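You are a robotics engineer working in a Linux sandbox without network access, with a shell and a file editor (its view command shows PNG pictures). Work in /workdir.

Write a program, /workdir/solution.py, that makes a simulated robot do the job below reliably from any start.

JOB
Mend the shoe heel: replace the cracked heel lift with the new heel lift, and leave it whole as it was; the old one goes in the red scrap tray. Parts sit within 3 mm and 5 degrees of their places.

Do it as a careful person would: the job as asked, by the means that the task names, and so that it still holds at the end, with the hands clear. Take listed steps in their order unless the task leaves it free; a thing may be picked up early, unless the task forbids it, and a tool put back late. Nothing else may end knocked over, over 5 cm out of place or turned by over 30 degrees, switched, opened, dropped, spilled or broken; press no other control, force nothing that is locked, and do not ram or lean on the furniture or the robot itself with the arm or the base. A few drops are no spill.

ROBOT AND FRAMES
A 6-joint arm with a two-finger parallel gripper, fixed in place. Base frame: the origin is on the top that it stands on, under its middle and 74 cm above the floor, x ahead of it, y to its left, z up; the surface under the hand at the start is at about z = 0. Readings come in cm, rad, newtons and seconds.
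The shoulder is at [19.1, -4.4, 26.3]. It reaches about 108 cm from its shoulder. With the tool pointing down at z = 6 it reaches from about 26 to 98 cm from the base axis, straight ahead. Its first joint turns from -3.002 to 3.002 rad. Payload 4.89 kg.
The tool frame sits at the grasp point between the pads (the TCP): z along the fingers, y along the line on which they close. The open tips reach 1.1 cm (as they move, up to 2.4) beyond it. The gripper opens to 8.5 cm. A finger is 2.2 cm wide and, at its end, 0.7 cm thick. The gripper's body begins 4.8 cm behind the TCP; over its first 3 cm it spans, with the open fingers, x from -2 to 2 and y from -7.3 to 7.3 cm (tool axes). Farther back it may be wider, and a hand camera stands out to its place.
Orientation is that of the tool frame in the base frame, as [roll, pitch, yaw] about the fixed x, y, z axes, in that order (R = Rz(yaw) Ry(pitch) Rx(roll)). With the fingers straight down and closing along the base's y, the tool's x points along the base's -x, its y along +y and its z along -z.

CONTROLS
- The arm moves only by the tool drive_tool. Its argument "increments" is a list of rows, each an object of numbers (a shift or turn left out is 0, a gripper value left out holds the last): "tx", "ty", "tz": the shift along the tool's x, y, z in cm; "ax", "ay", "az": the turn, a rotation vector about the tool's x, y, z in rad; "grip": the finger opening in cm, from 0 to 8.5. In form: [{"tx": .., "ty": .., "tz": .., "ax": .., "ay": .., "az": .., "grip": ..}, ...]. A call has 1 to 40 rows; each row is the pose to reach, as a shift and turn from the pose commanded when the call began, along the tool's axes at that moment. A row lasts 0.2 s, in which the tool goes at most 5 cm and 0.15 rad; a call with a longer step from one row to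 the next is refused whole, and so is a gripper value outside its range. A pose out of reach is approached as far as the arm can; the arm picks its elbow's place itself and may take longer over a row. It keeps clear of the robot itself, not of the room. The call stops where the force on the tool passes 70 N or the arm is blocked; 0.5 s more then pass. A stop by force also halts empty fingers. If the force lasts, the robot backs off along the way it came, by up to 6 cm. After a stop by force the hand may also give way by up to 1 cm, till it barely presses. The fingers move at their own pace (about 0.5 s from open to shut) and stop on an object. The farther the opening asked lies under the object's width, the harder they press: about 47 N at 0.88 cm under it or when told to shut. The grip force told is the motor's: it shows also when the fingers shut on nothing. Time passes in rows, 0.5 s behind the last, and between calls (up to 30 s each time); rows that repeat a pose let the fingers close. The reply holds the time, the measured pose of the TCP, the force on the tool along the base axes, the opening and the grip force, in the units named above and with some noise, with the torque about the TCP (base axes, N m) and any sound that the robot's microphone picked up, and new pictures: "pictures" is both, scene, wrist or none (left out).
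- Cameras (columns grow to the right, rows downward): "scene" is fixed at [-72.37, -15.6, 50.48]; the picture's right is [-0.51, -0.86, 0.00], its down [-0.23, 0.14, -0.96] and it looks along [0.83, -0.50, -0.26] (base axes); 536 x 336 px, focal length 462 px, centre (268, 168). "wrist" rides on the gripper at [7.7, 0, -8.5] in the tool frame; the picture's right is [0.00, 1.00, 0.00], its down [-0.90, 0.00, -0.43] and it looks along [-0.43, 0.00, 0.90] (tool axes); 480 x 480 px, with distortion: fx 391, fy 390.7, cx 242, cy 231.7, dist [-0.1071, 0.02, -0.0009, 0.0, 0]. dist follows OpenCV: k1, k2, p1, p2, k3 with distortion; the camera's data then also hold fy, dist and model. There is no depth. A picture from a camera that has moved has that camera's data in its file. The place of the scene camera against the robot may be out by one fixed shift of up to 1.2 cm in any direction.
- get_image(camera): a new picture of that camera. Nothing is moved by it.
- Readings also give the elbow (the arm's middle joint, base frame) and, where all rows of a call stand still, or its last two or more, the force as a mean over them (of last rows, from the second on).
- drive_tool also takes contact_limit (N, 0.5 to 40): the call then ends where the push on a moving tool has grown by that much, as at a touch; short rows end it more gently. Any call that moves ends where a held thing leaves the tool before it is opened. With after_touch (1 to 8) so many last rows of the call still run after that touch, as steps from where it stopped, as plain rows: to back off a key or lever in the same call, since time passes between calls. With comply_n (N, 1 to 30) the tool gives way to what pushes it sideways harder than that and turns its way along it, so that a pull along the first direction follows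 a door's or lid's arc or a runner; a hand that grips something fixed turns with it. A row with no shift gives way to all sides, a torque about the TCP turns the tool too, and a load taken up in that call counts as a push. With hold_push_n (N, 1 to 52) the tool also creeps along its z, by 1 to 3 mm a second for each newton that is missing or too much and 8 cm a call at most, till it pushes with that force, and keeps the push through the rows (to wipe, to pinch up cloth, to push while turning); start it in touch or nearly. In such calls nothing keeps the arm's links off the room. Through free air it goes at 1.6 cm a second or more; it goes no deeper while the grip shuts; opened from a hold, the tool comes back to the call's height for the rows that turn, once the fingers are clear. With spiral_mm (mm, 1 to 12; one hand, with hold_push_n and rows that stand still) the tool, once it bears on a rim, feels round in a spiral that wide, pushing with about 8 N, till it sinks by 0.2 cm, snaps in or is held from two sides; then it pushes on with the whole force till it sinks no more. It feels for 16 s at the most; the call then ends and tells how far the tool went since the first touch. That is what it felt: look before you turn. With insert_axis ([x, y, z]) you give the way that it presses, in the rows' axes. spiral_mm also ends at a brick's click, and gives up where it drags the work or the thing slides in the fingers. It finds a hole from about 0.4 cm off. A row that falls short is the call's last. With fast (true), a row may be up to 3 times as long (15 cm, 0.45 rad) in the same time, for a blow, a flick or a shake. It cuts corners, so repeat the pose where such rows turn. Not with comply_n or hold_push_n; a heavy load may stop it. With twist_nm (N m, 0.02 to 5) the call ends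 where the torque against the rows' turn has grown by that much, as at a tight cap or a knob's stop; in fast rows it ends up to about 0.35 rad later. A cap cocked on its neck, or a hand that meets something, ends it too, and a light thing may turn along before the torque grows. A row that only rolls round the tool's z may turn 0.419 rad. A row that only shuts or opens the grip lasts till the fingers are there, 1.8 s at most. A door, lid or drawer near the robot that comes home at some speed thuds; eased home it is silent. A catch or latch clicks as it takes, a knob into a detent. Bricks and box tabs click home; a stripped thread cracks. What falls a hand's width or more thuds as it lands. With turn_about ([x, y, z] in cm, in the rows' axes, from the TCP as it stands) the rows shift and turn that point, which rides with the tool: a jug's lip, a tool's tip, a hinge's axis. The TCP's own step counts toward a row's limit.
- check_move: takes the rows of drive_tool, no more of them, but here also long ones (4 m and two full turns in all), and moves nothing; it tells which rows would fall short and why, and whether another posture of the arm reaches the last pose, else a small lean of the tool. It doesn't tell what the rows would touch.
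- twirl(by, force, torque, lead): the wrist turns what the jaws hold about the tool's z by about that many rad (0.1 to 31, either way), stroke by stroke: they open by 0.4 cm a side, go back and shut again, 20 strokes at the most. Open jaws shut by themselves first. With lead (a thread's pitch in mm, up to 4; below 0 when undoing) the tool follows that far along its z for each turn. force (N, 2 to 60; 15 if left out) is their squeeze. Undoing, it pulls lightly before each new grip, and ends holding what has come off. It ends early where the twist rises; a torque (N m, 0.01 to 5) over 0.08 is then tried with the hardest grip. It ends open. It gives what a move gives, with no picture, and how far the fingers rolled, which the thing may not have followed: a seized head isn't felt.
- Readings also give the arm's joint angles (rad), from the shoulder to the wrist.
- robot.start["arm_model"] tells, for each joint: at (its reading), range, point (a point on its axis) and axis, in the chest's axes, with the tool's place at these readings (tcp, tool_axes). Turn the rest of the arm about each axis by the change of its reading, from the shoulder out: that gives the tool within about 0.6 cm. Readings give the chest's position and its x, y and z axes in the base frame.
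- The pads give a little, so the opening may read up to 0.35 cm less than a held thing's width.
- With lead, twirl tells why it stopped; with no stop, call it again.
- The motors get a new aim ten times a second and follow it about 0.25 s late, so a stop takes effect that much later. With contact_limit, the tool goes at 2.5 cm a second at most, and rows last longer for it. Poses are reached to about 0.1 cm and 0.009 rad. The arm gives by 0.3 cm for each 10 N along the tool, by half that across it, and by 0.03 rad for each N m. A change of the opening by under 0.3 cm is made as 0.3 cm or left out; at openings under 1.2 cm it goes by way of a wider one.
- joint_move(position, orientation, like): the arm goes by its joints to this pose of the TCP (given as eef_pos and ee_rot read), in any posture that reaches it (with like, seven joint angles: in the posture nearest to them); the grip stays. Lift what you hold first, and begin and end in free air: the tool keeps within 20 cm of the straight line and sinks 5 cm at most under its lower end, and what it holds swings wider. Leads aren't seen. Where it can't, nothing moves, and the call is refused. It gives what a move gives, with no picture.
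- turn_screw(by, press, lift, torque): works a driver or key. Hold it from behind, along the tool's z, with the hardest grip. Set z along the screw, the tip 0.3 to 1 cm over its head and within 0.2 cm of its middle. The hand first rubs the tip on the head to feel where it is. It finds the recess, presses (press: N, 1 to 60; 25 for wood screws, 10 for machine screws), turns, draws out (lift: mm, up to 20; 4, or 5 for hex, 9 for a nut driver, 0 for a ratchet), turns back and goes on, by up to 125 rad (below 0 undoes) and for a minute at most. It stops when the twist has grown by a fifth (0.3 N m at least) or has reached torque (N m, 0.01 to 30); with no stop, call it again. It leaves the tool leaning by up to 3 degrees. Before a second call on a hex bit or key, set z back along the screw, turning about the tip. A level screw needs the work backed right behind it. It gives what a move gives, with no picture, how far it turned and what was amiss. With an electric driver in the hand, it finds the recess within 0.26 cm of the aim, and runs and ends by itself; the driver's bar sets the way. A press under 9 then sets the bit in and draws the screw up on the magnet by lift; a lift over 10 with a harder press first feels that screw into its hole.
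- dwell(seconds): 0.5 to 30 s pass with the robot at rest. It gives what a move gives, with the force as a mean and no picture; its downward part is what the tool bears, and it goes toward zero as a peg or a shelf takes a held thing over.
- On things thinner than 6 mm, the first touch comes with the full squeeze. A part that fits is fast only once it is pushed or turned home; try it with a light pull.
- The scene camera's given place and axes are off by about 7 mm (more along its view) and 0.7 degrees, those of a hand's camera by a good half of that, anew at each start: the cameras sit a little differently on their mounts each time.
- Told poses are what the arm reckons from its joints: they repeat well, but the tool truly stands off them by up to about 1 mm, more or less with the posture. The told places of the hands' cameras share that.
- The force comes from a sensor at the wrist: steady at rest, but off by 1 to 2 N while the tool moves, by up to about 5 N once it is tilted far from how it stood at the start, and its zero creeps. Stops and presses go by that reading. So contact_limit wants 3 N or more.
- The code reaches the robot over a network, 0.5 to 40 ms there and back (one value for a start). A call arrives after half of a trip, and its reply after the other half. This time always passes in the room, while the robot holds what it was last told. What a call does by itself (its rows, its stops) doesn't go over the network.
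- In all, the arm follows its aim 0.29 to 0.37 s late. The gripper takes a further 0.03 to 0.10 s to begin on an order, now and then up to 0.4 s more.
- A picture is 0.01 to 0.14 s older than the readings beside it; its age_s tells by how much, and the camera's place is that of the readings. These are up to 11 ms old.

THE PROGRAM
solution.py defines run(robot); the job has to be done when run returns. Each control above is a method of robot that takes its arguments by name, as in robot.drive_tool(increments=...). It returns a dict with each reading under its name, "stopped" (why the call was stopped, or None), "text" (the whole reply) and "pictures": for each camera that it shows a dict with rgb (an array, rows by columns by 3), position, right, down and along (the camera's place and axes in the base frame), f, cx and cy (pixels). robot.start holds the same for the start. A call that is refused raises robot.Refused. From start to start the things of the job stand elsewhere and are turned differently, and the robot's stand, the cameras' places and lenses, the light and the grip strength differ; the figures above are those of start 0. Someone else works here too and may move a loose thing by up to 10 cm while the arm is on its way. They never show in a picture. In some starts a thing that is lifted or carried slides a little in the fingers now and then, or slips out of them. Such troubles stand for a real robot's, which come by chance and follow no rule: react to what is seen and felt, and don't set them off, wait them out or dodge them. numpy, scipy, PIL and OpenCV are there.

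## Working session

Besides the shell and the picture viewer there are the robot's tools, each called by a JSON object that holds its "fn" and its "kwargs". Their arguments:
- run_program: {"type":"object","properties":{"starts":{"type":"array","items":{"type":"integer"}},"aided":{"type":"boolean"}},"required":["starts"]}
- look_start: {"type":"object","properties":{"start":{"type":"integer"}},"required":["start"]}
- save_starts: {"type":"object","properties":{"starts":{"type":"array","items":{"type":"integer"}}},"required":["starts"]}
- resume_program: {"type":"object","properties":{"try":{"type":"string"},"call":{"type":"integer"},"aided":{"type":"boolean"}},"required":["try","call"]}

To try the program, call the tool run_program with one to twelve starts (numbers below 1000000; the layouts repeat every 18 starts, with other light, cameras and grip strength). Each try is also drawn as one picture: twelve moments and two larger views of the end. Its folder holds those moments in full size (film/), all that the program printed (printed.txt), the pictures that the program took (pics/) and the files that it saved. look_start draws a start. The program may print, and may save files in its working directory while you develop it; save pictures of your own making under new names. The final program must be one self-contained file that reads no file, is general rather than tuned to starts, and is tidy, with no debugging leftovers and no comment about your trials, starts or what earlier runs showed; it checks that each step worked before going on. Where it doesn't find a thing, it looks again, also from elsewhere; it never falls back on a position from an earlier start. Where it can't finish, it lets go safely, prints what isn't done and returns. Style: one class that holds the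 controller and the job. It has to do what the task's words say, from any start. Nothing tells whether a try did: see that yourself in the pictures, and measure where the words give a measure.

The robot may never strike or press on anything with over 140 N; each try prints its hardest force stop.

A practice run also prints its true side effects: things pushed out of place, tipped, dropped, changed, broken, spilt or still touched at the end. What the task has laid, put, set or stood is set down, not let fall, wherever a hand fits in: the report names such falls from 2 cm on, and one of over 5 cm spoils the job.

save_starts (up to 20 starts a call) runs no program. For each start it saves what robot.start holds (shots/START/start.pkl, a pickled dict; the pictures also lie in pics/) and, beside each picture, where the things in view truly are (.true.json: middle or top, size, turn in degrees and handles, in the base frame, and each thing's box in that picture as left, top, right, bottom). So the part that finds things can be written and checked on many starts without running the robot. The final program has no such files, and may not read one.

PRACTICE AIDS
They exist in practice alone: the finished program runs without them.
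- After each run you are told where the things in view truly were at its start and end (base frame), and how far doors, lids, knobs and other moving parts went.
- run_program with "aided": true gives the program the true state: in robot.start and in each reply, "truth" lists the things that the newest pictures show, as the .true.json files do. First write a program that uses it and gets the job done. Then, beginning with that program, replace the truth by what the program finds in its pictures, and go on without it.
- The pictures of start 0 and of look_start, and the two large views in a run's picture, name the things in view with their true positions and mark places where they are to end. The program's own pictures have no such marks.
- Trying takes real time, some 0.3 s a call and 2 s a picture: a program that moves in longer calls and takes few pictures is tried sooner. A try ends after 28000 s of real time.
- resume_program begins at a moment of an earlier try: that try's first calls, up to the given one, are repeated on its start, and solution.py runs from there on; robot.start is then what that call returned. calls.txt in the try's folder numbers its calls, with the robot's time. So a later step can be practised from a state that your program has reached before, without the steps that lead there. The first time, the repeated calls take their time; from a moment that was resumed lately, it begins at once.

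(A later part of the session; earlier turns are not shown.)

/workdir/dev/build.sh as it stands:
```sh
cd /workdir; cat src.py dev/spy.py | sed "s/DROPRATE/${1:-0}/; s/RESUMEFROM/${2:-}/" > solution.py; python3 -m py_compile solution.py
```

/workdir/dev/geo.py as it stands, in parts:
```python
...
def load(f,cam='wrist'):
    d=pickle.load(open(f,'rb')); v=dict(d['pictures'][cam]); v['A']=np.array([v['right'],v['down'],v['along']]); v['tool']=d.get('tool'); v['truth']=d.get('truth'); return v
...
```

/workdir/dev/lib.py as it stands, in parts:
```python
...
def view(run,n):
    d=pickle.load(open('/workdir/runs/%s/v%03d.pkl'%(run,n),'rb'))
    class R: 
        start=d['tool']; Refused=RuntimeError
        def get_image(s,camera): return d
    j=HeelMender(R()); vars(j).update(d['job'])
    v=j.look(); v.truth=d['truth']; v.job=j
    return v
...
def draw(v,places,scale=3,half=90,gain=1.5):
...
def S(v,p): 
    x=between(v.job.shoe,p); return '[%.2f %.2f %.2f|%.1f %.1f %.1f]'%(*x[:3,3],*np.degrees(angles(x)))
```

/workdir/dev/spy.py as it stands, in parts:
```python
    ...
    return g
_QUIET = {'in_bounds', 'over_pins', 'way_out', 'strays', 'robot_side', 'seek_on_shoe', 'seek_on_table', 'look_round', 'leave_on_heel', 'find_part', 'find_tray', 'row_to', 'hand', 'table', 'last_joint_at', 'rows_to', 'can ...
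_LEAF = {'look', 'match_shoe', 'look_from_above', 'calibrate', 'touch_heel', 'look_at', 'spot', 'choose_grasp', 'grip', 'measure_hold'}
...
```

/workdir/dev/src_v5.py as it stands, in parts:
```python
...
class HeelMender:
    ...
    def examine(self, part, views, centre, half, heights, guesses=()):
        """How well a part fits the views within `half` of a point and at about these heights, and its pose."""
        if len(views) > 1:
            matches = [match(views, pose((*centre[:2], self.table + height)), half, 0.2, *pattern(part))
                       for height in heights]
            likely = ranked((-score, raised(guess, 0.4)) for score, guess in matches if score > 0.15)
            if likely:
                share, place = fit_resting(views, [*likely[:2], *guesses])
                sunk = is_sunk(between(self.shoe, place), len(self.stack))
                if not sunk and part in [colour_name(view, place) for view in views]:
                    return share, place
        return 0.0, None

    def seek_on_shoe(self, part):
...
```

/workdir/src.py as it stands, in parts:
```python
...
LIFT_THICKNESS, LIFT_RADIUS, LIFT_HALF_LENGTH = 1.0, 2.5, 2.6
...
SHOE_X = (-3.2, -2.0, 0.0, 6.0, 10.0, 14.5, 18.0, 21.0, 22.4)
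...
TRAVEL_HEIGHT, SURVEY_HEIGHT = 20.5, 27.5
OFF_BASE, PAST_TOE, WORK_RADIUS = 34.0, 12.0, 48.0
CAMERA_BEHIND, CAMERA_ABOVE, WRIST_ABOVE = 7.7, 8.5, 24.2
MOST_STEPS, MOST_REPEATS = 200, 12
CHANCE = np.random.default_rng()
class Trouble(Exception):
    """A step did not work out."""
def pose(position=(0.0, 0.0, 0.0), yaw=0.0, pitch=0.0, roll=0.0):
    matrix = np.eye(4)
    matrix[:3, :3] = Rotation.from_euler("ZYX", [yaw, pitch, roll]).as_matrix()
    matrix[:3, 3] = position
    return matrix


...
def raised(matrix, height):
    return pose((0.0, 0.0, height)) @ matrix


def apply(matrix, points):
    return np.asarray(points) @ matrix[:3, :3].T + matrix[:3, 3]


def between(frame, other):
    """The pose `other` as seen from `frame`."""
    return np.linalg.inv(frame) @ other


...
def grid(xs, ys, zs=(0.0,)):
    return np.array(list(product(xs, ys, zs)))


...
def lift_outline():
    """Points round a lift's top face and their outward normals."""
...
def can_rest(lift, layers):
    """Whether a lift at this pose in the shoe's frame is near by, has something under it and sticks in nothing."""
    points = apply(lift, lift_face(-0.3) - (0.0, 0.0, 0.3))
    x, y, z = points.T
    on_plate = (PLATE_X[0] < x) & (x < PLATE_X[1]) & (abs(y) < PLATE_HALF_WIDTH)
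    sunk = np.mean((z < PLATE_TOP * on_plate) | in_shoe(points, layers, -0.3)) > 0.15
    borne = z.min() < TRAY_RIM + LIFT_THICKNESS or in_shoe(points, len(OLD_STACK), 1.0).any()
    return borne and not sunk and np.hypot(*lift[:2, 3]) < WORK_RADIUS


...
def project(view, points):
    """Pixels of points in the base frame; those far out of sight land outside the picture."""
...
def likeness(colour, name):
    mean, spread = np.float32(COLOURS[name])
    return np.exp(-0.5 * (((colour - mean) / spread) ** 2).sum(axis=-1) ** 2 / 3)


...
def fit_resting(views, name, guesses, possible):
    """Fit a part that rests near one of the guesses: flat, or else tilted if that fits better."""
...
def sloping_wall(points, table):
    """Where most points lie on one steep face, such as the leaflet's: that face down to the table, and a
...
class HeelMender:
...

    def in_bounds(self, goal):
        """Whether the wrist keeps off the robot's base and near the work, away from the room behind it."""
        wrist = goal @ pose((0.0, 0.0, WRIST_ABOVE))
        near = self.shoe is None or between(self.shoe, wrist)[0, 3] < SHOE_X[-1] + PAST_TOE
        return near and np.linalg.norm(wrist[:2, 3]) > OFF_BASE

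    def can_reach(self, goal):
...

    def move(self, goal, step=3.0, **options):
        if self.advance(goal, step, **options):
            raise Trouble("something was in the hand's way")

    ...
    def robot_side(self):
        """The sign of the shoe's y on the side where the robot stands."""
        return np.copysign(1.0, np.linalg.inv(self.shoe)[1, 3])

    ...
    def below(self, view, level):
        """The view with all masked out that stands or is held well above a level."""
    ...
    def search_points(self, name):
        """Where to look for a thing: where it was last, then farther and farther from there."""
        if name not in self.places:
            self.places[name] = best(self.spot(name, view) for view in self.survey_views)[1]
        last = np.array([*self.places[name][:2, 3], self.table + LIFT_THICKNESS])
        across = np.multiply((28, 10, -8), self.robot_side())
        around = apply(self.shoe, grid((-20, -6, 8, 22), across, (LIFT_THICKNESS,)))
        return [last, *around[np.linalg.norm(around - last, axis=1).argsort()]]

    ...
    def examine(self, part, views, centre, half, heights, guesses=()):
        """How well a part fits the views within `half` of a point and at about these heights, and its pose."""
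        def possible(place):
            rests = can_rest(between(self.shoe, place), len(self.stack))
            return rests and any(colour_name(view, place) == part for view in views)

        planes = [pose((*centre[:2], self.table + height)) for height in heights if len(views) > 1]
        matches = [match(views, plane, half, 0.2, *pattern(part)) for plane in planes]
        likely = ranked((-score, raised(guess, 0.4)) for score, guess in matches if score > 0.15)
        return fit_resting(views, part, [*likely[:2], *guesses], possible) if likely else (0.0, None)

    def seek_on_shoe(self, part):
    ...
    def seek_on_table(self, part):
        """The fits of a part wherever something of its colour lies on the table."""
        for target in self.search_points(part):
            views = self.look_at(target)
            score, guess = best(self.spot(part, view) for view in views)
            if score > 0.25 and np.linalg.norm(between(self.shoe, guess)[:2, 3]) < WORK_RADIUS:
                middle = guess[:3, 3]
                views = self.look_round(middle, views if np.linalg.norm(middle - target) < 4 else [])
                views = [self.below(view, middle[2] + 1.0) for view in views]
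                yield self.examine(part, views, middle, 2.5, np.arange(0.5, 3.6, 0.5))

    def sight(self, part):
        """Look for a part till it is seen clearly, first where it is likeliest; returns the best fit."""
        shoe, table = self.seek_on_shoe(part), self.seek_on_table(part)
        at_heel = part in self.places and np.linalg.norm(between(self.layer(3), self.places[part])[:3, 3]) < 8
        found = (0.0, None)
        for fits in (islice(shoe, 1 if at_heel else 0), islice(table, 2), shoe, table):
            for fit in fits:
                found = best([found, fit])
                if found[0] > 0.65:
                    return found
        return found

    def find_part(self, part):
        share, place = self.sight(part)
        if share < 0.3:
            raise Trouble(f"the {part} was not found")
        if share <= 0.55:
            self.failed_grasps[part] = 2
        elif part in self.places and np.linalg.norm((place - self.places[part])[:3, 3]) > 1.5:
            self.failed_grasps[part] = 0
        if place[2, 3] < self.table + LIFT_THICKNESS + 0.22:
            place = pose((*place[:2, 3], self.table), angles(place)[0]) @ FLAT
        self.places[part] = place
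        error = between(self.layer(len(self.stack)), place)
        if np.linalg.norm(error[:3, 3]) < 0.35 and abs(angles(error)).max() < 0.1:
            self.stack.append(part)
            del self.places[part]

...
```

```bash
cd /workdir && grep -nE "INJECTED|TRUTH cracked|sight ->|RAISED|begin_stroke|choose_grasp|PATH|\* drive" runs/029_start76/log.txt | awk -F: '$1>230' | cut -c1-200 | head -50
```

```text
254:346   587  sight -> (0.61, S[17.37 16.25 2.76|-92.3 -31.9 88.0]) (71.8s)
257:346   587  choose_grasp(cracked heel lift) -> None 
259:346   587   begin_stroke([ 78.54 -25.64   3.73], [ 4.67 -5.21 -0.  ], arr(3901, 3))
260:352   598   begin_stroke -> S[13.56 14.99 6.43|-55.8 31.0 -0.0] (2.5s)
261:354   609 pick_up RAISED Trouble('the cracked heel lift could not be gripped where it lay')
347:492   790  sight -> (0.58, S[-17.11 15.34 2.91|-80.9 71.5 7.1]) (26.2s)
350:492   790  choose_grasp(cracked heel lift) -> None 
352:492   790   begin_stroke([56.46 -5.38  2.87], [-3.54  3.54  0.  ], arr(3901, 3))
353:496   801   begin_stroke -> S[-17.29 13.41 5.55|-102.0 13.7 -0.0] (2.5s)
354:498   814 pick_up RAISED Trouble('the cracked heel lift could not be gripped where it lay')
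372:521   853  sight -> (0.89, S[-33.09 -6.78 3.45|165.7 89.3 69.5]) (16.2s)
375:521   853  choose_grasp(cracked heel lift) -> None 
377:521   853   begin_stroke([ 26.7  -13.36   4.41], [4.37 5.47 0.  ], arr(3901, 3))
378:525   868   begin_stroke -> S[-32.40 -11.53 7.05|-33.0 9.5 0.0] (2.3s)
379:527   879 pick_up RAISED Trouble('the cracked heel lift could not be gripped where it lay')
389:539   906  sight -> (0.86, S[-33.35 -6.34 3.18|-89.0 35.5 0.5]) (4.9s)
392:540   906  choose_grasp(cracked heel lift) -> (S[-32.83 -7.25 4.47|9.1 11.2 36.3], 6.60) 
396:545   929      * drive_tool S[-32.85 -7.28 4.66|9.1 11.0 36.0] F [0.5, 0.0, 0.9] w 6.7 2.3 ['stopped in row 12: the force on the tool changed by as much as was ask']
397:545   929  take RAISED Trouble("something was in the hand's way")
398:545   929 pick_up RAISED Trouble("something was in the hand's way")
408:557   953  sight -> (0.82, S[-33.75 -5.59 3.54|-87.7 54.7 -0.2]) (7.0s)
411:557   953  choose_grasp(cracked heel lift) -> None 
413:557   953   begin_stroke([29.91 -8.51  3.5 ], [ 1.75 -3.03  0.  ], arr(3901, 3))
415:562   973   begin_stroke -> S[-33.49 -5.33 6.15|-114.7 -10.4 -0.0] (2.7s)
416:564   983      * drive_tool S[-33.38 -5.02 7.25|-114.9 -10.8 -0.0] F [-0.9, 0.0, 1.1] w 1.44 0.1 ['stopped in row 15: the force on the tool changed by as much as was ask']
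417:565   986 pick_up RAISED Trouble('the cracked heel lift could not be gripped where it lay')
427:577  1013  sight -> (0.85, S[-33.11 -7.22 1.77|-93.3 -0.0 0.0]) (5.4s)
430:578  1013  choose_grasp(cracked heel lift) -> (S[-33.12 -7.39 3.35|-93.3 -14.3 0.0], 6.60) 
438:591  1054      * drive_tool S[-13.75 -12.06 2.81|0.1 -14.9 0.2] F [-0.2, -0.2, 2.2] w 5.0 43.6 ['stopped in row 13: the force on the tool changed by as much as was ask']
440:594  1059  choose_grasp(cracked heel lift) -> (S[-13.30 -12.00 2.38|0.0 0.0 0.0], 6.60) 
452:614  1109      * drive_tool S[16.78 -9.97 2.76|119.8 0.4 0.0] F [-0.8, 0.6, 0.9] w 5.0 44.0 ['stopped in row 16: the force on the tool changed by as much as was ask']
466:630  1130  sight -> (0.88, S[17.13 -10.63 1.41|120.0 -0.0 0.0]) (3.8s)
470:631  1130   choose_grasp(new heel lift) -> (S[-10.26 -1.66 2.38|17.4 0.0 0.0], 6.60) 
478:644  1171       * drive_tool S[-11.95 3.99 2.43|89.7 0.4 -0.1] F [-0.4, -0.1, 0.8] w 5.18 49.0 ['stopped in row 16: the force on the tool changed by as much as was ask']
481:647  1176   choose_grasp(new heel lift) -> (S[-11.30 4.00 2.38|0.0 0.0 0.0], 6.60) 
491:658  1208      * drive_tool S[0.82 0.01 14.18|0.1 0.6 -0.1] F [-0.2, 0.8, 1.0] w 5.0 42.6 ['stopped in row 32: the force on the tool changed by as much as was ask']
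495:662  1212   choose_grasp(pale heel lift) -> (S[0.86 -9.43 2.38|71.0 -0.0 0.0], 6.60) 
503:675  1247       * drive_tool S[-11.97 3.94 2.46|90.2 -0.1 0.1] F [0.4, 0.7, 0.6] w 5.18 48.6 ['stopped in row 16: the force on the tool changed by as much as was ask']
506:678  1252   choose_grasp(pale heel lift) -> (S[-11.30 4.00 2.38|0.0 0.0 0.0], 6.60) 
512:685  1271       * drive_tool S[-11.17 3.90 18.31|0.3 0.2 0.1] F [-0.1, 0.2, -0.1] w 4.03 0.1 ['heard: thud', 'stopped in row 12: the held thing left the tool; the commanded pose is']
513:685  1271   take RAISED Trouble('the pale heel lift left the fingers')
514:685  1271  pick_up RAISED Trouble('the pale heel lift left the fingers')
515:685  1271 put_on RAISED Trouble('the pale heel lift left the fingers')
525:696  1288  sight -> (0.86, S[-10.28 2.71 1.03|-30.5 -0.0 -0.0]) (4.2s)
529:697  1288   choose_grasp(pale heel lift) -> (S[-10.13 2.63 2.59|-30.5 -14.3 0.0], 6.60) 
537:710  1328       * drive_tool S[-11.72 4.00 2.62|0.2 -14.0 -0.0] F [0.1, 0.6, 2.3] w 5.04 43.7 ['stopped in row 15: the force on the tool changed by as much as was ask']
540:713  1333   choose_grasp(pale heel lift) -> (S[-11.30 4.00 2.38|0.0 0.0 0.0], 6.60) 
550:724  1361      * drive_tool S[0.69 -0.01 15.17|-0.2 -0.3 -0.1] F [-0.2, 0.3, 1.1] w 5.0 43.8 ['stopped in row 24: the force on the tool changed by as much as was ask']
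554:728  1365   choose_grasp(dark heel lift) -> (S[7.33 -13.76 2.38|-5.5 0.0 0.0], 6.60) 
564:737  1385     TRUTH cracked heel lift S[17.13 -10.58 1.43|119.8 -0.0 0.0] tilt 0
```

```bash
cd /workdir && grep -nE "INJECTED|TRUTH cracked" runs/029_start74/log.txt | cut -c1-150; cat > /tmp/e.py <<'E'
import sys,re; sys.path.insert(0,'/workdir/dev')
from lib import *
tiles=[]
for run in ('029_start74','029_start76'):
    for l in open('/workdir/runs/%s/log.txt'%run):
        m=re.search(r'rest \((view.*?)\) -> \((0\.\d+), S\[(.*?)\|(.*?)\]',l)
        if m and float(m[2])>0.57:
            p=np.array(m[3].split(),float); a=np.radians(np.array(m[4].split(),float))
            if p[1]<12: continue
            ns=[int(x) for x in re.findall(r'view(\d+)',m[1])]
            v=view(run,ns[0]); P=v.job.shoe@pose(p,*a)
            if any(np.linalg.norm(p-q)<2.5 for q,_ in tiles): continue
            d=cKDTree(v.job.scenery).query(P[:3,3])[0]
            print(run,ns,m[2],p,'scenery dist %.1f'%d)
            tiles.append((p,cv2.resize(draw(v,[P],scale=1,half=160,gain=1.1),(320,320))))
t=[x for _,x in tiles][:8]
while len(t)%4: t.append(t[0]*0)
cv2.imwrite('/workdir/view/f74.png',np.vstack([np.hstack(t[i:i+4]) for i in range(0,len(t),4)]))
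E
python3 -W ignore /tmp/e.py
```

```text
7:  4     5      TRUTH cracked heel lift B[64.90 -28.30 12.80|-45.0 0.0 0.0] tilt 0
43: 50    82  INJECTED DROP rubber heel tip S[0.25 -0.52 19.19|-0.2 -0.1 0.1]
72: 86   151  INJECTED DROP dark heel lift S[-0.35 -0.25 18.65|-0.1 0.2 -0.2]
79: 93   159      TRUTH cracked heel lift S[-0.00 0.07 12.84|0.1 -0.0 0.0] tilt 0
197:242   351  INJECTED DROP pale heel lift S[1.81 -2.23 19.54|-0.1 0.1 0.0]
224:274   410  INJECTED DROP cracked heel lift S[0.63 -3.95 19.60|-0.2 0.2 -0.1]
230:281   418      TRUTH cracked heel lift S[-16.44 -90.88 -72.96|113.1 0.0 -0.0] tilt 180
029_start74 [1224, 1227, 1231] 0.78 [11.52 34.55  3.5 ] scenery dist 15.2
029_start74 [1458, 1461, 1464] 0.62 [-21.58  22.15   1.9 ] scenery dist 10.6
029_start74 [1515, 1520, 1523] 0.69 [12.02 24.5   5.37] scenery dist 6.6
029_start74 [1566, 1569, 1572] 0.72 [14.39 29.81  5.42] scenery dist 10.1
029_start74 [2306, 2309, 2312] 0.60 [13.23 29.12  1.73] scenery dist 12.4
029_start74 [2661, 2664, 2667] 0.62 [17.98 36.74  3.44] scenery dist 16.6
029_start76 [268, 271, 274] 0.61 [17.37 16.25  2.76] scenery dist 6.5
029_start76 [443, 446, 449] 0.58 [-17.11  15.34   2.91] scenery dist 1.2
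```

View /workdir/view/f74.png

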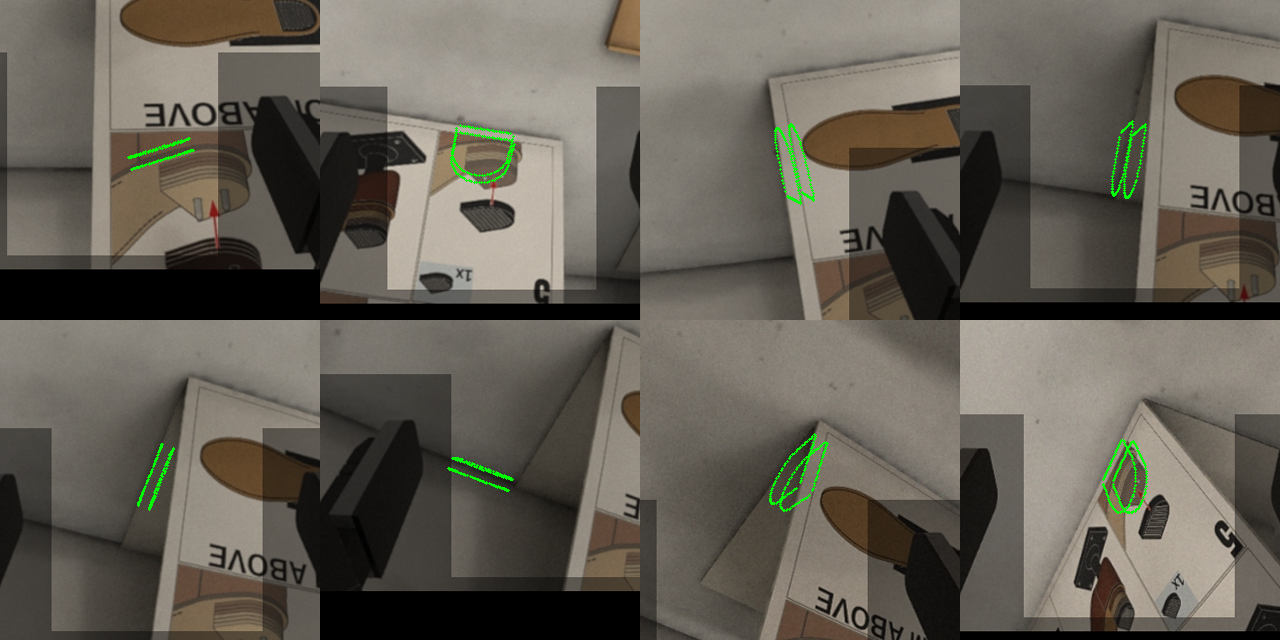

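```bash
cd /workdir && cat > dev/feat.py <<'E'
import sys,re,glob,os; sys.path.insert(0,'/workdir/dev')
from cases2 import *
res=pickle.load(open('/workdir/dev/res3.pkl','rb'))
items=[(c[0],c[1],c[2],c[3],sh,p) for c,(sh,p) in zip(cases,res) if sh>=0.3]
for d in sorted(glob.glob('/workdir/runs/029_start*')):
    run=os.path.basename(d); part=None
    for l in open(d+'/log.txt'):
        m=re.search(r'examine\((.*?), \((view.*?)\), \[(.*?)\]\)',l)
        if m: part=m[1]; c=np.array(m[3].split(),float)
        m=re.search(r'rest \((view.*?)\) -> \((\d\.\d+), S\[(.*?)\|(.*?)\]',l)
        if m and float(m[2])>=0.3:
            ns=[int(x) for x in re.findall(r'view(\d+)',m[1])]
            items.append((run,part,ns,c,float(m[2]),view(run,ns[0]).job.shoe@pose(np.array(m[3].split(),float),*np.radians(np.array(m[4].split(),float)))))
def contrast(v,p,part):
    o=lift_outline()[0]
    px=project(v,apply(p,np.vstack([o,o-(0,0,1)])))
    m=cv2.fillConvexPoly(np.zeros(v.clear.shape,np.uint8),cv2.convexHull(np.int32(px)),1)
    ring=cv2.dilate(m,np.ones((17,17)))-cv2.dilate(m,np.ones((5,5))); m=cv2.erode(m,np.ones((5,5)))
    lk=likeness(v.colour,part)
    a,b=(m*v.clear)>0,(ring*v.clear)>0
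    return lk[a].sum(),a.sum(),lk[b].sum(),b.sum(),m.sum()
rows=[]
for run,part,ns,c,sh,p in items:
    vs=[view(run,n) for n in ns]; j=vs[-1].job
    if len(j.scenery)<950: j.scenery=np.vstack([j.scenery,*sloping_wall(j.scenery,j.table)])
    if c[2]<j.table+10: vs=[j.below(v,c[2]+1) for v in vs]
    ts=[u for v in vs for u in (v.truth or []) if part in u['name'] and 'centre' in u]
    true=bool(ts) and np.linalg.norm(apply(p,(0,0,-0.5))-ts[-1]['centre'])<0.8 or (not ts and sh>0.78)
    above=np.array([*p[:2,3],j.table+TRAVEL_HEIGHT])
    way=np.vstack([np.linspace(p[:3,3]+(0,0,1.5),above,30),np.linspace(above,apply(j.shoe,(0,0,TRAVEL_HEIGHT)),40)])
    zone=cKDTree(j.scenery).query(way)[0].min()
    rows.append(dict(run=run,ns=ns,part=part,true=true,sh=sh,zone=zone,rest=can_rest(between(j.shoe,p),len(j.stack)),con=np.array([contrast(v,p,part) for v in vs],float),S=S(vs[0],p),xy=between(j.shoe,p)[:3,3]))
pickle.dump(rows,open('/tmp/rows.pkl','wb'))
E
python3 -W ignore dev/feat.py; cat > /tmp/f.py <<'E'
import pickle,numpy as np
rows=pickle.load(open('/tmp/rows.pkl','rb'))
for r in rows:
    c=r['con'].sum(0); r['in']=c[0]/max(c[1],1); r['out']=c[2]/max(c[3],1); r['d']=r['in']-r['out']; r['vis']=c[1]/c[4]
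T=[r for r in rows if r['true']]; F=[r for r in rows if not r['true']]
print(len(T),len(F),'true zone min',np.sort([r['zone'] for r in T])[:6].round(1),'true rest',all(r['rest'] for r in T))
F=[r for r in F if r['zone']>1.5 and r['rest']]; print('false in zone',len(F))
pr=lambda r:print(r['run'][:3],r['run'][9:],r['ns'][0],r['part'][:5],'sh %.2f in %.2f out %.2f vis %.2f zone %.1f'%(r['sh'],r['in'],r['out'],r['vis'],r['zone']),r['S'])
print('T');[pr(r) for r in sorted(T,key=lambda r:r['d'])[:10]]
print('T low share');[pr(r) for r in sorted(T,key=lambda r:r['sh'])[:5]]
print('F');[pr(r) for r in sorted(F,key=lambda r:-r['sh'])[:28]]
E
python3 /tmp/f.py
```

```text
253 153 true zone min [1.4 1.9 1.9 2.7 3.5 3.9] true rest True
false in zone 82
T
027 67 206 pale  sh 0.78 in 0.90 out 0.52 vis 0.86 zone 17.6 [6.07 0.70 13.58|-144.9 7.6 7.6]
027 67 707 pale  sh 0.89 in 0.92 out 0.54 vis 1.00 zone 17.8 [5.94 0.43 13.70|-153.0 15.4 5.7]
029 73 380 crack sh 0.59 in 0.55 out 0.13 vis 1.00 zone 16.8 [7.84 -10.91 1.90|-108.6 0.0 0.0]
027 67 153 pale  sh 0.90 in 0.89 out 0.48 vis 0.96 zone 17.6 [5.96 0.72 13.76|-143.3 14.3 8.4]
026 61 144 pale  sh 0.90 in 0.87 out 0.43 vis 1.00 zone 14.7 [5.46 -1.37 13.59|-168.9 16.5 1.5]
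029 73 119 dark  sh 0.81 in 0.47 out 0.00 vis 1.00 zone 16.3 [3.69 -7.31 2.63|89.2 -1.5 -89.4]
027 66 224 crack sh 0.91 in 0.48 out 0.00 vis 1.00 zone 19.4 [17.25 -10.36 1.39|60.2 -0.0 0.0]
022 54 1523 dark  sh 0.80 in 0.50 out 0.01 vis 1.00 zone 18.1 [-4.27 -16.12 2.53|-52.8 -0.2 88.5]
018 37 112 crack sh 0.85 in 0.52 out 0.00 vis 1.00 zone 16.9 [16.95 -11.39 1.35|60.4 -0.0 -0.0]
022 54 1429 dark  sh 0.81 in 0.52 out 0.00 vis 1.00 zone 18.1 [-3.64 -15.57 2.64|-52.7 0.0 -89.4]
T low share
027 64 57 rubbe sh 0.55 in 0.83 out 0.02 vis 1.00 zone 15.1 [3.63 -0.86 14.70|-52.7 68.2 -49.8]
029 73 380 crack sh 0.59 in 0.55 out 0.13 vis 1.00 zone 16.8 [7.84 -10.91 1.90|-108.6 0.0 0.0]
029 73 329 crack sh 0.62 in 0.86 out 0.20 vis 1.00 zone 16.8 [7.07 -12.22 3.05|164.5 79.9 89.4]
026 62 153 crack sh 0.62 in 0.77 out 0.06 vis 1.00 zone 19.1 [-0.53 -1.86 14.30|18.7 -0.2 88.2]
029 73 412 crack sh 0.63 in 0.65 out 0.12 vis 1.00 zone 16.8 [8.03 -10.68 1.78|-111.7 18.3 -9.8]
F
029 75 965 crack sh 0.77 in 0.81 out 0.00 vis 1.00 zone 20.4 [17.28 -10.59 1.36|89.7 0.0 0.0]
029 76 160 pale  sh 0.77 in 0.97 out 0.00 vis 1.00 zone 20.3 [0.86 -9.43 1.01|-19.0 0.0 0.0]
027 64 194 rubbe sh 0.68 in 0.84 out 0.62 vis 0.32 zone 13.5 [4.88 -4.54 3.07|76.0 53.1 -9.3]
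029 75 620 crack sh 0.63 in 0.73 out 0.05 vis 1.00 zone 19.2 [-1.15 -1.71 14.55|-13.9 -4.4 62.5]
029 76 268 crack sh 0.61 in 0.27 out 0.25 vis 1.00 zone 3.1 [17.37 16.25 2.76|-92.3 -31.9 88.0]
026 69 129 dark  sh 0.59 in 0.19 out 0.00 vis 0.66 zone 20.3 [4.47 0.56 14.35|90.3 0.0 0.0]
029 74 1175 crack sh 0.57 in 0.63 out 0.07 vis 1.00 zone 1.7 [-19.33 17.60 2.42|-97.9 71.1 -10.8]
029 74 3095 crack sh 0.57 in 0.46 out 0.24 vis 1.00 zone 20.9 [10.01 -41.93 2.22|90.7 67.4 1.0]
029 76 292 crack sh 0.57 in 0.60 out 0.21 vis 0.96 zone 2.0 [-18.29 14.68 3.43|5.4 -8.2 -80.4]
029 74 293 crack sh 0.56 in 0.65 out 0.10 vis 1.00 zone 6.0 [-18.80 13.28 2.76|-73.1 72.7 13.9]
029 74 572 crack sh 0.56 in 0.51 out 0.10 vis 1.00 zone 5.5 [-18.84 13.81 2.73|-80.4 66.5 5.4]
029 74 832 crack sh 0.56 in 0.63 out 0.09 vis 1.00 zone 4.1 [-18.75 15.19 2.40|-105.5 68.3 -23.1]
029 74 1121 crack sh 0.56 in 0.70 out 0.08 vis 1.00 zone 1.6 [-19.50 17.68 2.58|-81.0 82.5 8.5]
029 74 418 crack sh 0.55 in 0.55 out 0.26 vis 1.00 zone 5.6 [-18.47 13.67 2.11|-176.1 -3.6 82.7]
029 74 542 crack sh 0.55 in 0.58 out 0.23 vis 1.00 zone 5.8 [-19.09 13.46 3.48|5.2 -4.5 -84.8]
029 74 987 crack sh 0.55 in 0.70 out 0.09 vis 1.00 zone 4.0 [-19.11 15.26 2.55|-117.4 77.7 -33.6]
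029 74 3495 crack sh 0.55 in 0.25 out 0.25 vis 0.49 zone 14.0 [10.08 1.36 3.66|69.0 -55.0 -63.0]
029 76 244 crack sh 0.55 in 0.58 out 0.08 vis 0.86 zone 1.8 [-17.14 14.24 2.71|-3.7 5.0 76.2]
027 65 69 rubbe sh 0.55 in 0.96 out 0.57 vis 0.96 zone 15.9 [6.22 -2.36 2.11|-90.0 -0.0 0.0]
029 74 945 crack sh 0.54 in 0.65 out 0.07 vis 1.00 zone 4.4 [-19.07 14.90 2.83|-70.9 72.5 19.3]
029 74 790 crack sh 0.53 in 0.61 out 0.05 vis 1.00 zone 4.2 [-19.08 15.10 2.41|-81.3 71.6 6.9]
027 67 527 pale  sh 0.52 in 0.79 out 0.46 vis 1.00 zone 18.4 [-32.24 -10.82 0.91|0.6 0.0 -0.0]
029 74 957 crack sh 0.52 in 0.54 out 0.15 vis 1.00 zone 2.3 [-19.13 17.02 1.89|-87.1 0.0 0.0]
029 74 3120 crack sh 0.52 in 0.53 out 0.25 vis 1.00 zone 20.9 [12.59 -42.06 2.21|88.0 64.4 -2.7]
027 70 78 rubbe sh 0.51 in 0.94 out 0.45 vis 0.72 zone 11.6 [-1.95 1.83 2.55|-177.0 17.2 14.4]
029 75 236 crack sh 0.51 in 0.84 out 0.05 vis 1.00 zone 19.4 [-0.81 -1.85 14.54|3.2 -0.3 -89.1]
026 69 2081 rubbe sh 0.51 in 0.98 out 0.56 vis 0.95 zone 16.5 [-3.58 -0.64 3.10|179.1 69.3 -1.2]
027 64 1153 rubbe sh 0.51 in 0.99 out 0.80 vis 0.69 zone 9.1 [7.16 -0.38 1.63|-92.1 -0.0 0.0]
```

```bash
cd /workdir && python3 - <<'E'
s=open('src.py').read()
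def rep(a,b,n=1):
    global s
    assert s.count(a)==n,(a,s.count(a))
    s=s.replace(a,b)
rep('''in the shoe's frame is near by, has something under it and sticks in nothing."""''','''in the shoe's frame has something under it and sticks in nothing."""''')
rep('''    return borne and not sunk and np.hypot(*lift[:2, 3]) < WORK_RADIUS
''','''    return borne and not sunk
''')
rep('''    def in_bounds(self, goal):
        """Whether the wrist keeps off the robot's base and near the work, away from the room behind it."""
        wrist = goal @ pose((0.0, 0.0, WRIST_ABOVE))
        near = self.shoe is None or between(self.shoe, wrist)[0, 3] < SHOE_X[-1] + PAST_TOE
        return near and np.linalg.norm(wrist[:2, 3]) > OFF_BASE
''','''    def is_near(self, point, room, radius=WORK_RADIUS):
        """Whether a point lies near the heel, and the way from it up and over to there has room by the scenery."""
        above, over_heel = ((*place[:2], self.table + TRAVEL_HEIGHT) for place in (point, self.shoe[:3, 3]))
        way = np.vstack([np.linspace(point, above, 30), np.linspace(above, over_heel, 60)])
        return np.linalg.norm(way[-1] - above) < radius and cKDTree(self.scenery).query(way)[0].min() > room

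    def in_bounds(self, goal):
        """Whether the hand keeps off the robot's base and near the work, away from the room behind it."""
        wrist = goal @ pose((0.0, 0.0, WRIST_ABOVE))
        if self.shoe is not None:
            if between(self.shoe, wrist)[0, 3] > SHOE_X[-1] + PAST_TOE or not self.is_near(goal[:3, 3], 2.5):
                return False
        return np.linalg.norm(wrist[:2, 3]) > OFF_BASE
''')
rep('''        return fit_resting(views, part, [*likely[:2], *guesses], possible) if likely else (0.0, None)
''','''        if likely:
            share, place = fit_resting(views, part, [*likely[:2], *guesses], possible)
            limits = (1.3, WORK_RADIUS) if share > CLEAR_FIT else (7.0, SHOE_X[-1])
            if self.is_near(raised(place, 1.5)[:3, 3], *limits):
                return share, place
        return 0.0, None
''')
rep('''        """How well a part fits the views within `half` of a point and at about these heights, and its pose."""
''','''        """How well a part fits the views within `half` of a point and at about these heights, and its pose.

        A doubtful fit counts only close to the shoe, where parts are hard to see, and away from the scenery.
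        """
''')
rep('if found[0] > 0.65:','if found[0] > CLEAR_FIT:')
rep('''        if share < 0.3:
            raise Trouble(f"the {part} was not found")
        if share <= 0.55:''','''        if share < POOR_FIT:
            raise Trouble(f"the {part} was not found")
        if share < FAIR_FIT:''')
rep('MOST_STEPS, MOST_REPEATS','POOR_FIT, FAIR_FIT, CLEAR_FIT = 0.3, 0.55, 0.65\nMOST_STEPS, MOST_REPEATS')
rep('''            if score > 0.25 and np.linalg.norm(between(self.shoe, guess)[:2, 3]) < WORK_RADIUS:
''','''            if score > 0.25 and self.is_near(raised(guess, 1.5)[:3, 3], 1.0):
''')
rep('''        across = np.multiply((28, 10, -8), self.robot_side())
        around = apply(self.shoe, grid((-20, -6, 8, 22), across, (LIFT_THICKNESS,)))''','''        across = np.multiply((38, 24, 10, -8), self.robot_side())
        around = apply(self.shoe, grid((-33, -20, -6, 8, 22), across, (LIFT_THICKNESS,)))''')
rep('def move(self, goal, step=3.0, **options):','def move(self, goal, step=2.0, **options):')
open('src.py','w').write(s)
p=open('dev/spy.py').read()
p=p.replace("_QUIET = {","_QUIET = {'is_near', ")
open('dev/spy.py','w').write(p)
E
awk 'length>120' src.py; python3 -c "
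from scipy.spatial import cKDTree; import numpy as np
print(cKDTree(np.zeros((0,3))).query(np.zeros((2,3))))"; python3 - <<'E'
import pickle,numpy as np
rows=pickle.load(open('/tmp/rows.pkl','rb'))
print([(round(r['sh'],2),round(r['zone'],2),r['S']) for r in rows if not r['true'] and r['sh']>0.62 and r['zone']<3])
E
```

```text
(array([inf, inf]), array([0, 0]))
[(0.78, np.float64(0.52), '[11.52 34.55 3.50|-170.1 11.9 44.3]'), (0.69, np.float64(0.62), '[12.02 24.50 5.37|94.6 -46.2 -80.5]'), (0.72, np.float64(0.68), '[14.39 29.81 5.42|-93.8 48.9 -88.2]'), (0.65, np.float64(0.77), '[-22.05 21.06 3.52|-89.9 0.0 0.0]'), (0.64, np.float64(0.52), '[-21.86 21.61 2.77|-86.1 -3.2 -5.5]'), (0.66, np.float64(0.78), '[-22.06 21.05 3.49|-89.4 0.0 0.0]'), (0.63, np.float64(0.25), '[-22.62 21.57 2.78|-89.8 0.0 0.0]'), (0.64, np.float64(0.43), '[-22.58 21.76 2.62|-90.1 0.0 0.0]')]
```

```bash
cd /workdir && sed -i 's/limits = (1.3, WORK_RADIUS)/limits = (1.2, WORK_RADIUS)/' src.py && sh dev/build.sh -2; df -h . | tail -1; du -sh runs
```

```text
/dev/vda        252G  9.8G   72G  13% /
8.4G	runs
```

{"fn": "run_program", "kwargs": {"starts": [77,78,79,80,81,82], "aided": true}}

```text
start 77: the program ran to its end; ended at 750 s after 377 calls; force stops 0; side effects: none; picture: runs/030_start77/film.png
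truly, at the start (base frame, cm): new heel lift middle [53.0, -18.9, 14.5], turned -152.0 degrees; pale heel lift middle [67.2, -33.1, 27.3], turned -135.0 degrees; dark heel lift middle [67.2, -33.1, 28.3], turned -135.0 degrees; black rubber heel tip middle [67.2, -33.1, 29.3], turned -135.0 degrees; cracked heel lift middle [67.2, -33.1, 26.3], turned -135.0 degrees; heel scrap top [47.7, -37.8, 14.4], turned -135.0 degrees
truly, at the end (base frame, cm): new heel lift middle [67.2, -33.1, 26.3], turned -135.0 degrees; pale heel lift middle [67.2, -33.1, 27.3], turned -137.0 degrees; dark heel lift middle [67.2, -33.1, 28.3], turned -135.0 degrees; black rubber heel tip middle [67.2, -33.1, 29.3], turned -135.0 degrees; cracked heel lift middle [47.7, -37.8, 14.9], turned 45.0 degrees; heel scrap top [47.7, -37.8, 14.4], turned -135.0 degrees; red scrap tray middle [47.7, -37.8, 15.2], turned -135.0 degrees; leaflet middle [76.8, -53.8, 27.3], turned -134.0 degrees
Setback: the rubber heel tip left the fingers.
Setback: the dark heel lift left the fingers.
Setback: the dark heel lift could not be gripped where it lay.
Setback: the pale heel lift left the fingers.
Setback: the cracked heel lift left the fingers.
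Setback: the new heel lift is not where it was.
The heel is mended and the cracked lift lies in the scrap tray.

start 78: the program ran to its end; ended at 870 s after 478 calls; force stops 1, the hardest at 70 N; side effects: none; picture: runs/030_start78/film.png
truly, at the start (base frame, cm): new heel lift middle [57.1, -17.0, 14.5], turned -168.0 degrees; pale heel lift middle [70.7, -29.5, 27.3], turned -135.0 degrees; dark heel lift middle [70.7, -29.5, 28.3], turned -135.0 degrees; black rubber heel tip middle [70.7, -29.5, 29.3], turned -135.0 degrees; cracked heel lift middle [70.7, -29.5, 26.3], turned -135.0 degrees; heel scrap top [51.2, -34.2, 14.4], turned -135.0 degrees; red scrap tray middle [51.2, -34.2, 15.2], turned -135.0 degrees
truly, at the end (base frame, cm): new heel lift middle [70.7, -29.6, 26.3], turned -135.0 degrees; pale heel lift middle [70.8, -29.6, 27.3], turned -135.0 degrees; dark heel lift middle [70.7, -29.6, 28.3], turned -135.0 degrees; black rubber heel tip middle [70.7, -29.5, 29.3], turned -135.0 degrees; cracked heel lift middle [51.1, -34.1, 14.9], turned -45.0 degrees; heel scrap top [51.2, -34.2, 14.4], turned -135.0 degrees; red scrap tray middle [51.2, -34.2, 15.2], turned -135.0 degrees; leaflet middle [83.7, -44.4, 27.3], turned -147.0 degrees
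Setback: the rubber heel tip left the fingers.
Setback: the dark heel lift left the fingers.
Setback: the pale heel lift left the fingers.
Setback: the cracked heel lift left the fingers.
Setback: the pale heel lift left the fingers.
The heel is mended and the cracked lift lies in the scrap tray.

start 79: the program ran to its end; ended at 803 s after 444 calls; force stops 0; side effects: none; picture: runs/030_start79/film.png
truly, at the start (base frame, cm): new heel lift middle [57.1, -40.4, 14.5], turned -62.0 degrees; pale heel lift middle [67.2, -47.2, 27.3], turned -135.0 degrees; dark heel lift middle [67.2, -47.2, 28.3], turned -135.0 degrees; black rubber heel tip middle [67.2, -47.2, 29.3], turned -135.0 degrees; cracked heel lift middle [67.2, -47.2, 26.3], turned -135.0 degrees; heel scrap top [47.7, -51.9, 14.4], turned -135.0 degrees
truly, at the end (base frame, cm): new heel lift middle [67.2, -47.3, 26.3], turned -134.0 degrees; pale heel lift middle [67.2, -47.2, 27.3], turned -134.0 degrees; dark heel lift middle [67.2, -47.3, 28.3], turned -135.0 degrees; black rubber heel tip middle [67.2, -47.2, 29.3], turned -135.0 degrees; cracked heel lift middle [47.6, -51.9, 14.9], turned 45.0 degrees; heel scrap top [47.7, -51.9, 14.4], turned -135.0 degrees; red scrap tray middle [47.7, -51.9, 15.2], turned -135.0 degrees; leaflet middle [74.8, -64.8, 27.3], turned -142.0 degrees
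Setback: the rubber heel tip left the fingers.
Setback: the dark heel lift left the fingers.
Setback: the pale heel lift left the fingers.
Setback: the cracked heel lift left the fingers.
Setback: the cracked heel lift could not be gripped where it lay.
Setback: the cracked heel lift could not be gripped where it lay.
Setback: the cracked heel lift could not be gripped where it lay.
The heel is mended and the cracked lift lies in the scrap tray.

start 80: the program ran to its end; ended at 933 s after 557 calls; force stops 0; side effects: none; picture: runs/030_start80/film.png
truly, at the start (base frame, cm): new heel lift middle [63.7, -28.2, 14.5], turned -1.0 degrees; pale heel lift middle [67.2, -40.2, 27.3], turned -135.0 degrees; dark heel lift middle [67.2, -40.2, 28.3], turned -135.0 degrees; black rubber heel tip middle [67.2, -40.2, 29.3], turned -135.0 degrees; cracked heel lift middle [67.2, -40.2, 26.3], turned -135.0 degrees; heel scrap top [47.7, -44.8, 14.4], turned -135.0 degrees
truly, at the end (base frame, cm): new heel lift middle [67.2, -40.2, 26.3], turned -135.0 degrees; pale heel lift middle [67.2, -40.2, 27.3], turned -135.0 degrees; dark heel lift middle [67.2, -40.2, 28.3], turned -135.0 degrees; black rubber heel tip middle [67.2, -40.2, 29.3], turned -136.0 degrees; cracked heel lift middle [47.6, -44.9, 14.9], turned -45.0 degrees; heel scrap top [47.7, -44.8, 14.4], turned -135.0 degrees; red scrap tray middle [47.7, -44.8, 15.2], turned -135.0 degrees; leaflet middle [76.0, -60.4, 27.3], turned -153.0 degrees
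Setback: the rubber heel tip left the fingers.
Setback: the dark heel lift left the fingers.
Setback: the pale heel lift left the fingers.
Setback: the cracked heel lift left the fingers.
The heel is mended and the cracked lift lies in the scrap tray.

start 81: the program ran to its end; ended at 790 s after 432 calls; force stops 0; side effects: none; picture: runs/030_start81/film.png
truly, at the start (base frame, cm): new heel lift middle [63.1, -36.2, 14.5], turned -179.0 degrees; pale heel lift middle [67.2, -47.2, 27.3], turned -135.0 degrees; dark heel lift middle [67.2, -47.2, 28.3], turned -135.0 degrees; black rubber heel tip middle [67.2, -47.2, 29.3], turned -135.0 degrees; cracked heel lift middle [67.2, -47.2, 26.3], turned -135.0 degrees; heel scrap top [47.7, -51.9, 14.4], turned -135.0 degrees; red scrap tray middle [47.7, -51.9, 15.2], turned -135.0 degrees
truly, at the end (base frame, cm): new heel lift middle [67.2, -47.3, 26.3], turned -135.0 degrees; pale heel lift middle [67.2, -47.2, 27.3], turned -135.0 degrees; dark heel lift middle [67.2, -47.3, 28.3], turned -135.0 degrees; black rubber heel tip middle [67.2, -47.2, 29.3], turned -135.0 degrees; cracked heel lift middle [47.7, -51.9, 14.9], turned -15.0 degrees; heel scrap top [47.7, -51.9, 14.4], turned -135.0 degrees; red scrap tray middle [47.7, -51.9, 15.2], turned -135.0 degrees; leaflet middle [83.6, -66.6, 27.3], turned -130.0 degrees
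Setback: the rubber heel tip left the fingers.
Setback: the dark heel lift left the fingers.
Setback: the pale heel lift left the fingers.
Setback: the pale heel lift left the fingers.
Setback: the cracked heel lift left the fingers.
Setback: the new heel lift left the fingers.
Setback: the dark heel lift left the fingers.
The heel is mended and the cracked lift lies in the scrap tray.

start 82: the program ran to its end; ended at 855 s after 471 calls; force stops 0; side effects: none; picture: runs/030_start82/film.png
truly, at the start (base frame, cm): new heel lift middle [69.6, 29.2, 14.5], turned -30.0 degrees; pale heel lift middle [75.9, 14.1, 27.3], turned -90.0 degrees; dark heel lift middle [75.9, 14.1, 28.3], turned -90.0 degrees; black rubber heel tip middle [75.9, 14.1, 29.3], turned -90.0 degrees; cracked heel lift middle [75.9, 14.1, 26.3], turned -90.0 degrees; heel scrap top [65.4, -3.0, 14.4], turned -90.0 degrees
truly, at the end (base frame, cm): 
Setback: the rubber heel tip left the fingers.
Setback: the dark heel lift left the fingers.
Setback: the pale heel lift left the fingers.
Setback: the cracked heel lift left the fingers.
Setback: the dark heel lift is not where it was.
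The heel is mended and the cracked lift lies in the scrap tray.
```

```bash
cd /workdir && grep -B8 -A6 "passed its limit" runs/030_start78/log.txt | cut -c1-230; echo; tail -22 runs/030_start82/log.txt | cut -c1-170; grep -h PATH runs/030_start*/log.txt | head
```

```text
449   830   colour [ 0.   -0.02 -1.52] rubber heel tip
449   830 press_home()
452   837     * drive_tool S[0.11 0.05 18.40|-0.3 -0.2 -0.1] F [0.2, 0.6, 1.5] w 1.52 0.1 ['stopped in row 18: the force on the tool changed by as much as was ask']
452   837  touch_heel() -> 29.89 
453   838     * drive_tool S[0.11 0.05 18.37|-0.2 -0.2 -0.0] F [-1.0, 0.5, 8.4] w 1.52 0.1 []
454   840     * drive_tool S[0.12 0.07 18.35|-0.2 -0.2 0.1] F [-2.0, 1.5, 16.0] w 1.52 1.1 []
455   841     * drive_tool S[0.16 0.08 18.33|-0.2 -0.2 0.2] F [-3.1, 2.2, 21.6] w 1.56 2.0 []
456   843     * drive_tool S[0.14 0.08 18.31|-0.3 -0.2 0.3] F [-4.4, 1.0, 29.6] w 1.56 2.7 []
457   844     * drive_tool S[0.11 -0.14 18.25|0.1 -0.0 0.0] F [-0.6, 0.6, 2.2] w 1.56 1.1 ['heard: snap', 'stopped in row 4: the force on the tool passed its limit at 70 N (the ']
458   846 inspect()
461   852     * drive_tool S[0.11 0.03 18.29|0.1 -0.0 0.1] F [0.3, 0.2, 1.4] w 1.56 0.1 ['stopped in row 18: the force on the tool changed by as much as was ask']
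461   852  touch_heel() -> 29.77 
464   855     TRUTH black rubber heel tip S[-0.08 -0.09 15.85|0.2 -0.0 0.0] tilt 0
464   855  colour [ 0.01 -0.03 -1.51] rubber heel tip
464   855 locate(scrap tray)

447   825     * drive_tool S[0.08 0.04 18.32|0.1 -0.1 0.2] F [-2.6, -0.9, 16.1] w 1.52 0.5 []
448   826     * drive_tool S[0.07 0.03 18.30|0.1 0.0 0.4] F [-1.5, 0.2, 21.4] w 1.52 0.0 []
449   828     * drive_tool S[0.07 0.01 18.22|0.1 0.0 0.4] F [-2.8, 0.2, 27.9] w 1.56 1.4 ['heard: snap']
451   830 inspect()
454   837     * drive_tool S[0.11 0.01 18.27|0.1 -0.1 0.0] F [-0.4, -1.0, 1.2] w 1.48 0.0 ['stopped in row 19: the force on the tool changed by as much as was ask']
454   837  touch_heel() -> 29.70 
457   840  colour [ 0.   -0.03 -1.49] rubber heel tip
457   840 locate(scrap tray)
461   845  look_at([65.35 -3.04 14.88]) -> (view461) 
461   845  spot(scrap tray, view461) -> (0.79, S[17.09 -10.67 2.40|179.5 -0.0 0.0]) 
461   845 place S[17.09 -10.67 2.40|179.5 -0.0 0.0] ['new heel lift', 'pale heel lift', 'dark heel lift', 'rubber heel tip']
461   845 locate(cracked heel lift)
462   846  sight(cracked heel lift)
465   848   look_at([65.33 -3.12 14.88]) -> (view465) 
465   848   spot(cracked heel lift, view465) -> (0.51, S[17.07 -10.75 1.00|89.5 0.0 0.0]) 
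468   852   look_at([65.33 -3.1  14.88], (view465)) -> (view468) 
471   855   look_at([65.33 -3.1  14.88], (view465, view468)) -> (view471) 
471   855   examine(cracked heel lift, (view465, view468, view471), [65.33 -3.1  14.88])
471   855    rest (view465, view468, view471) -> (0.82, S[17.09 -10.73 1.35|90.5 0.0 -0.0])
471   855   examine -> (0.82, S[17.09 -10.73 1.35|90.5 0.0 -0.0]) (4.5s)
471   855  sight -> (0.82, S[17.09 -10.73 1.35|90.5 0.0 -0.0]) (4.8s)
471   855 place S[17.09 -10.73 1.35|90.5 0.0 -0.0] ['new heel lift', 'pale heel lift', 'dark heel lift', 'rubber heel tip']
```

View /workdir/runs/030_start82/film.png

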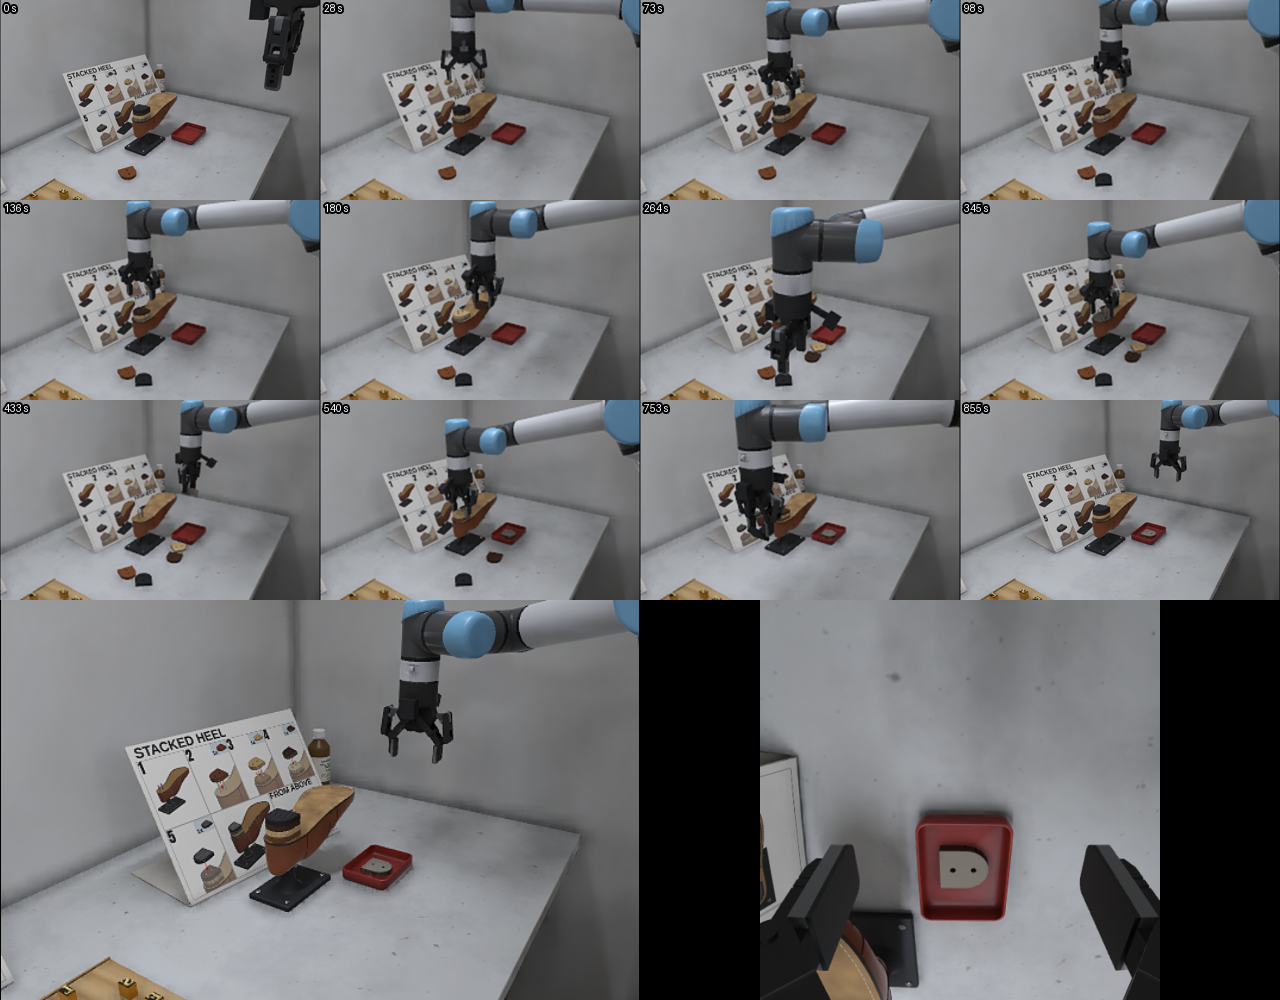

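```bash
cd /workdir && cp src.py dev/src_v6.py && sh dev/build.sh -3
```

```text
(no output)
```

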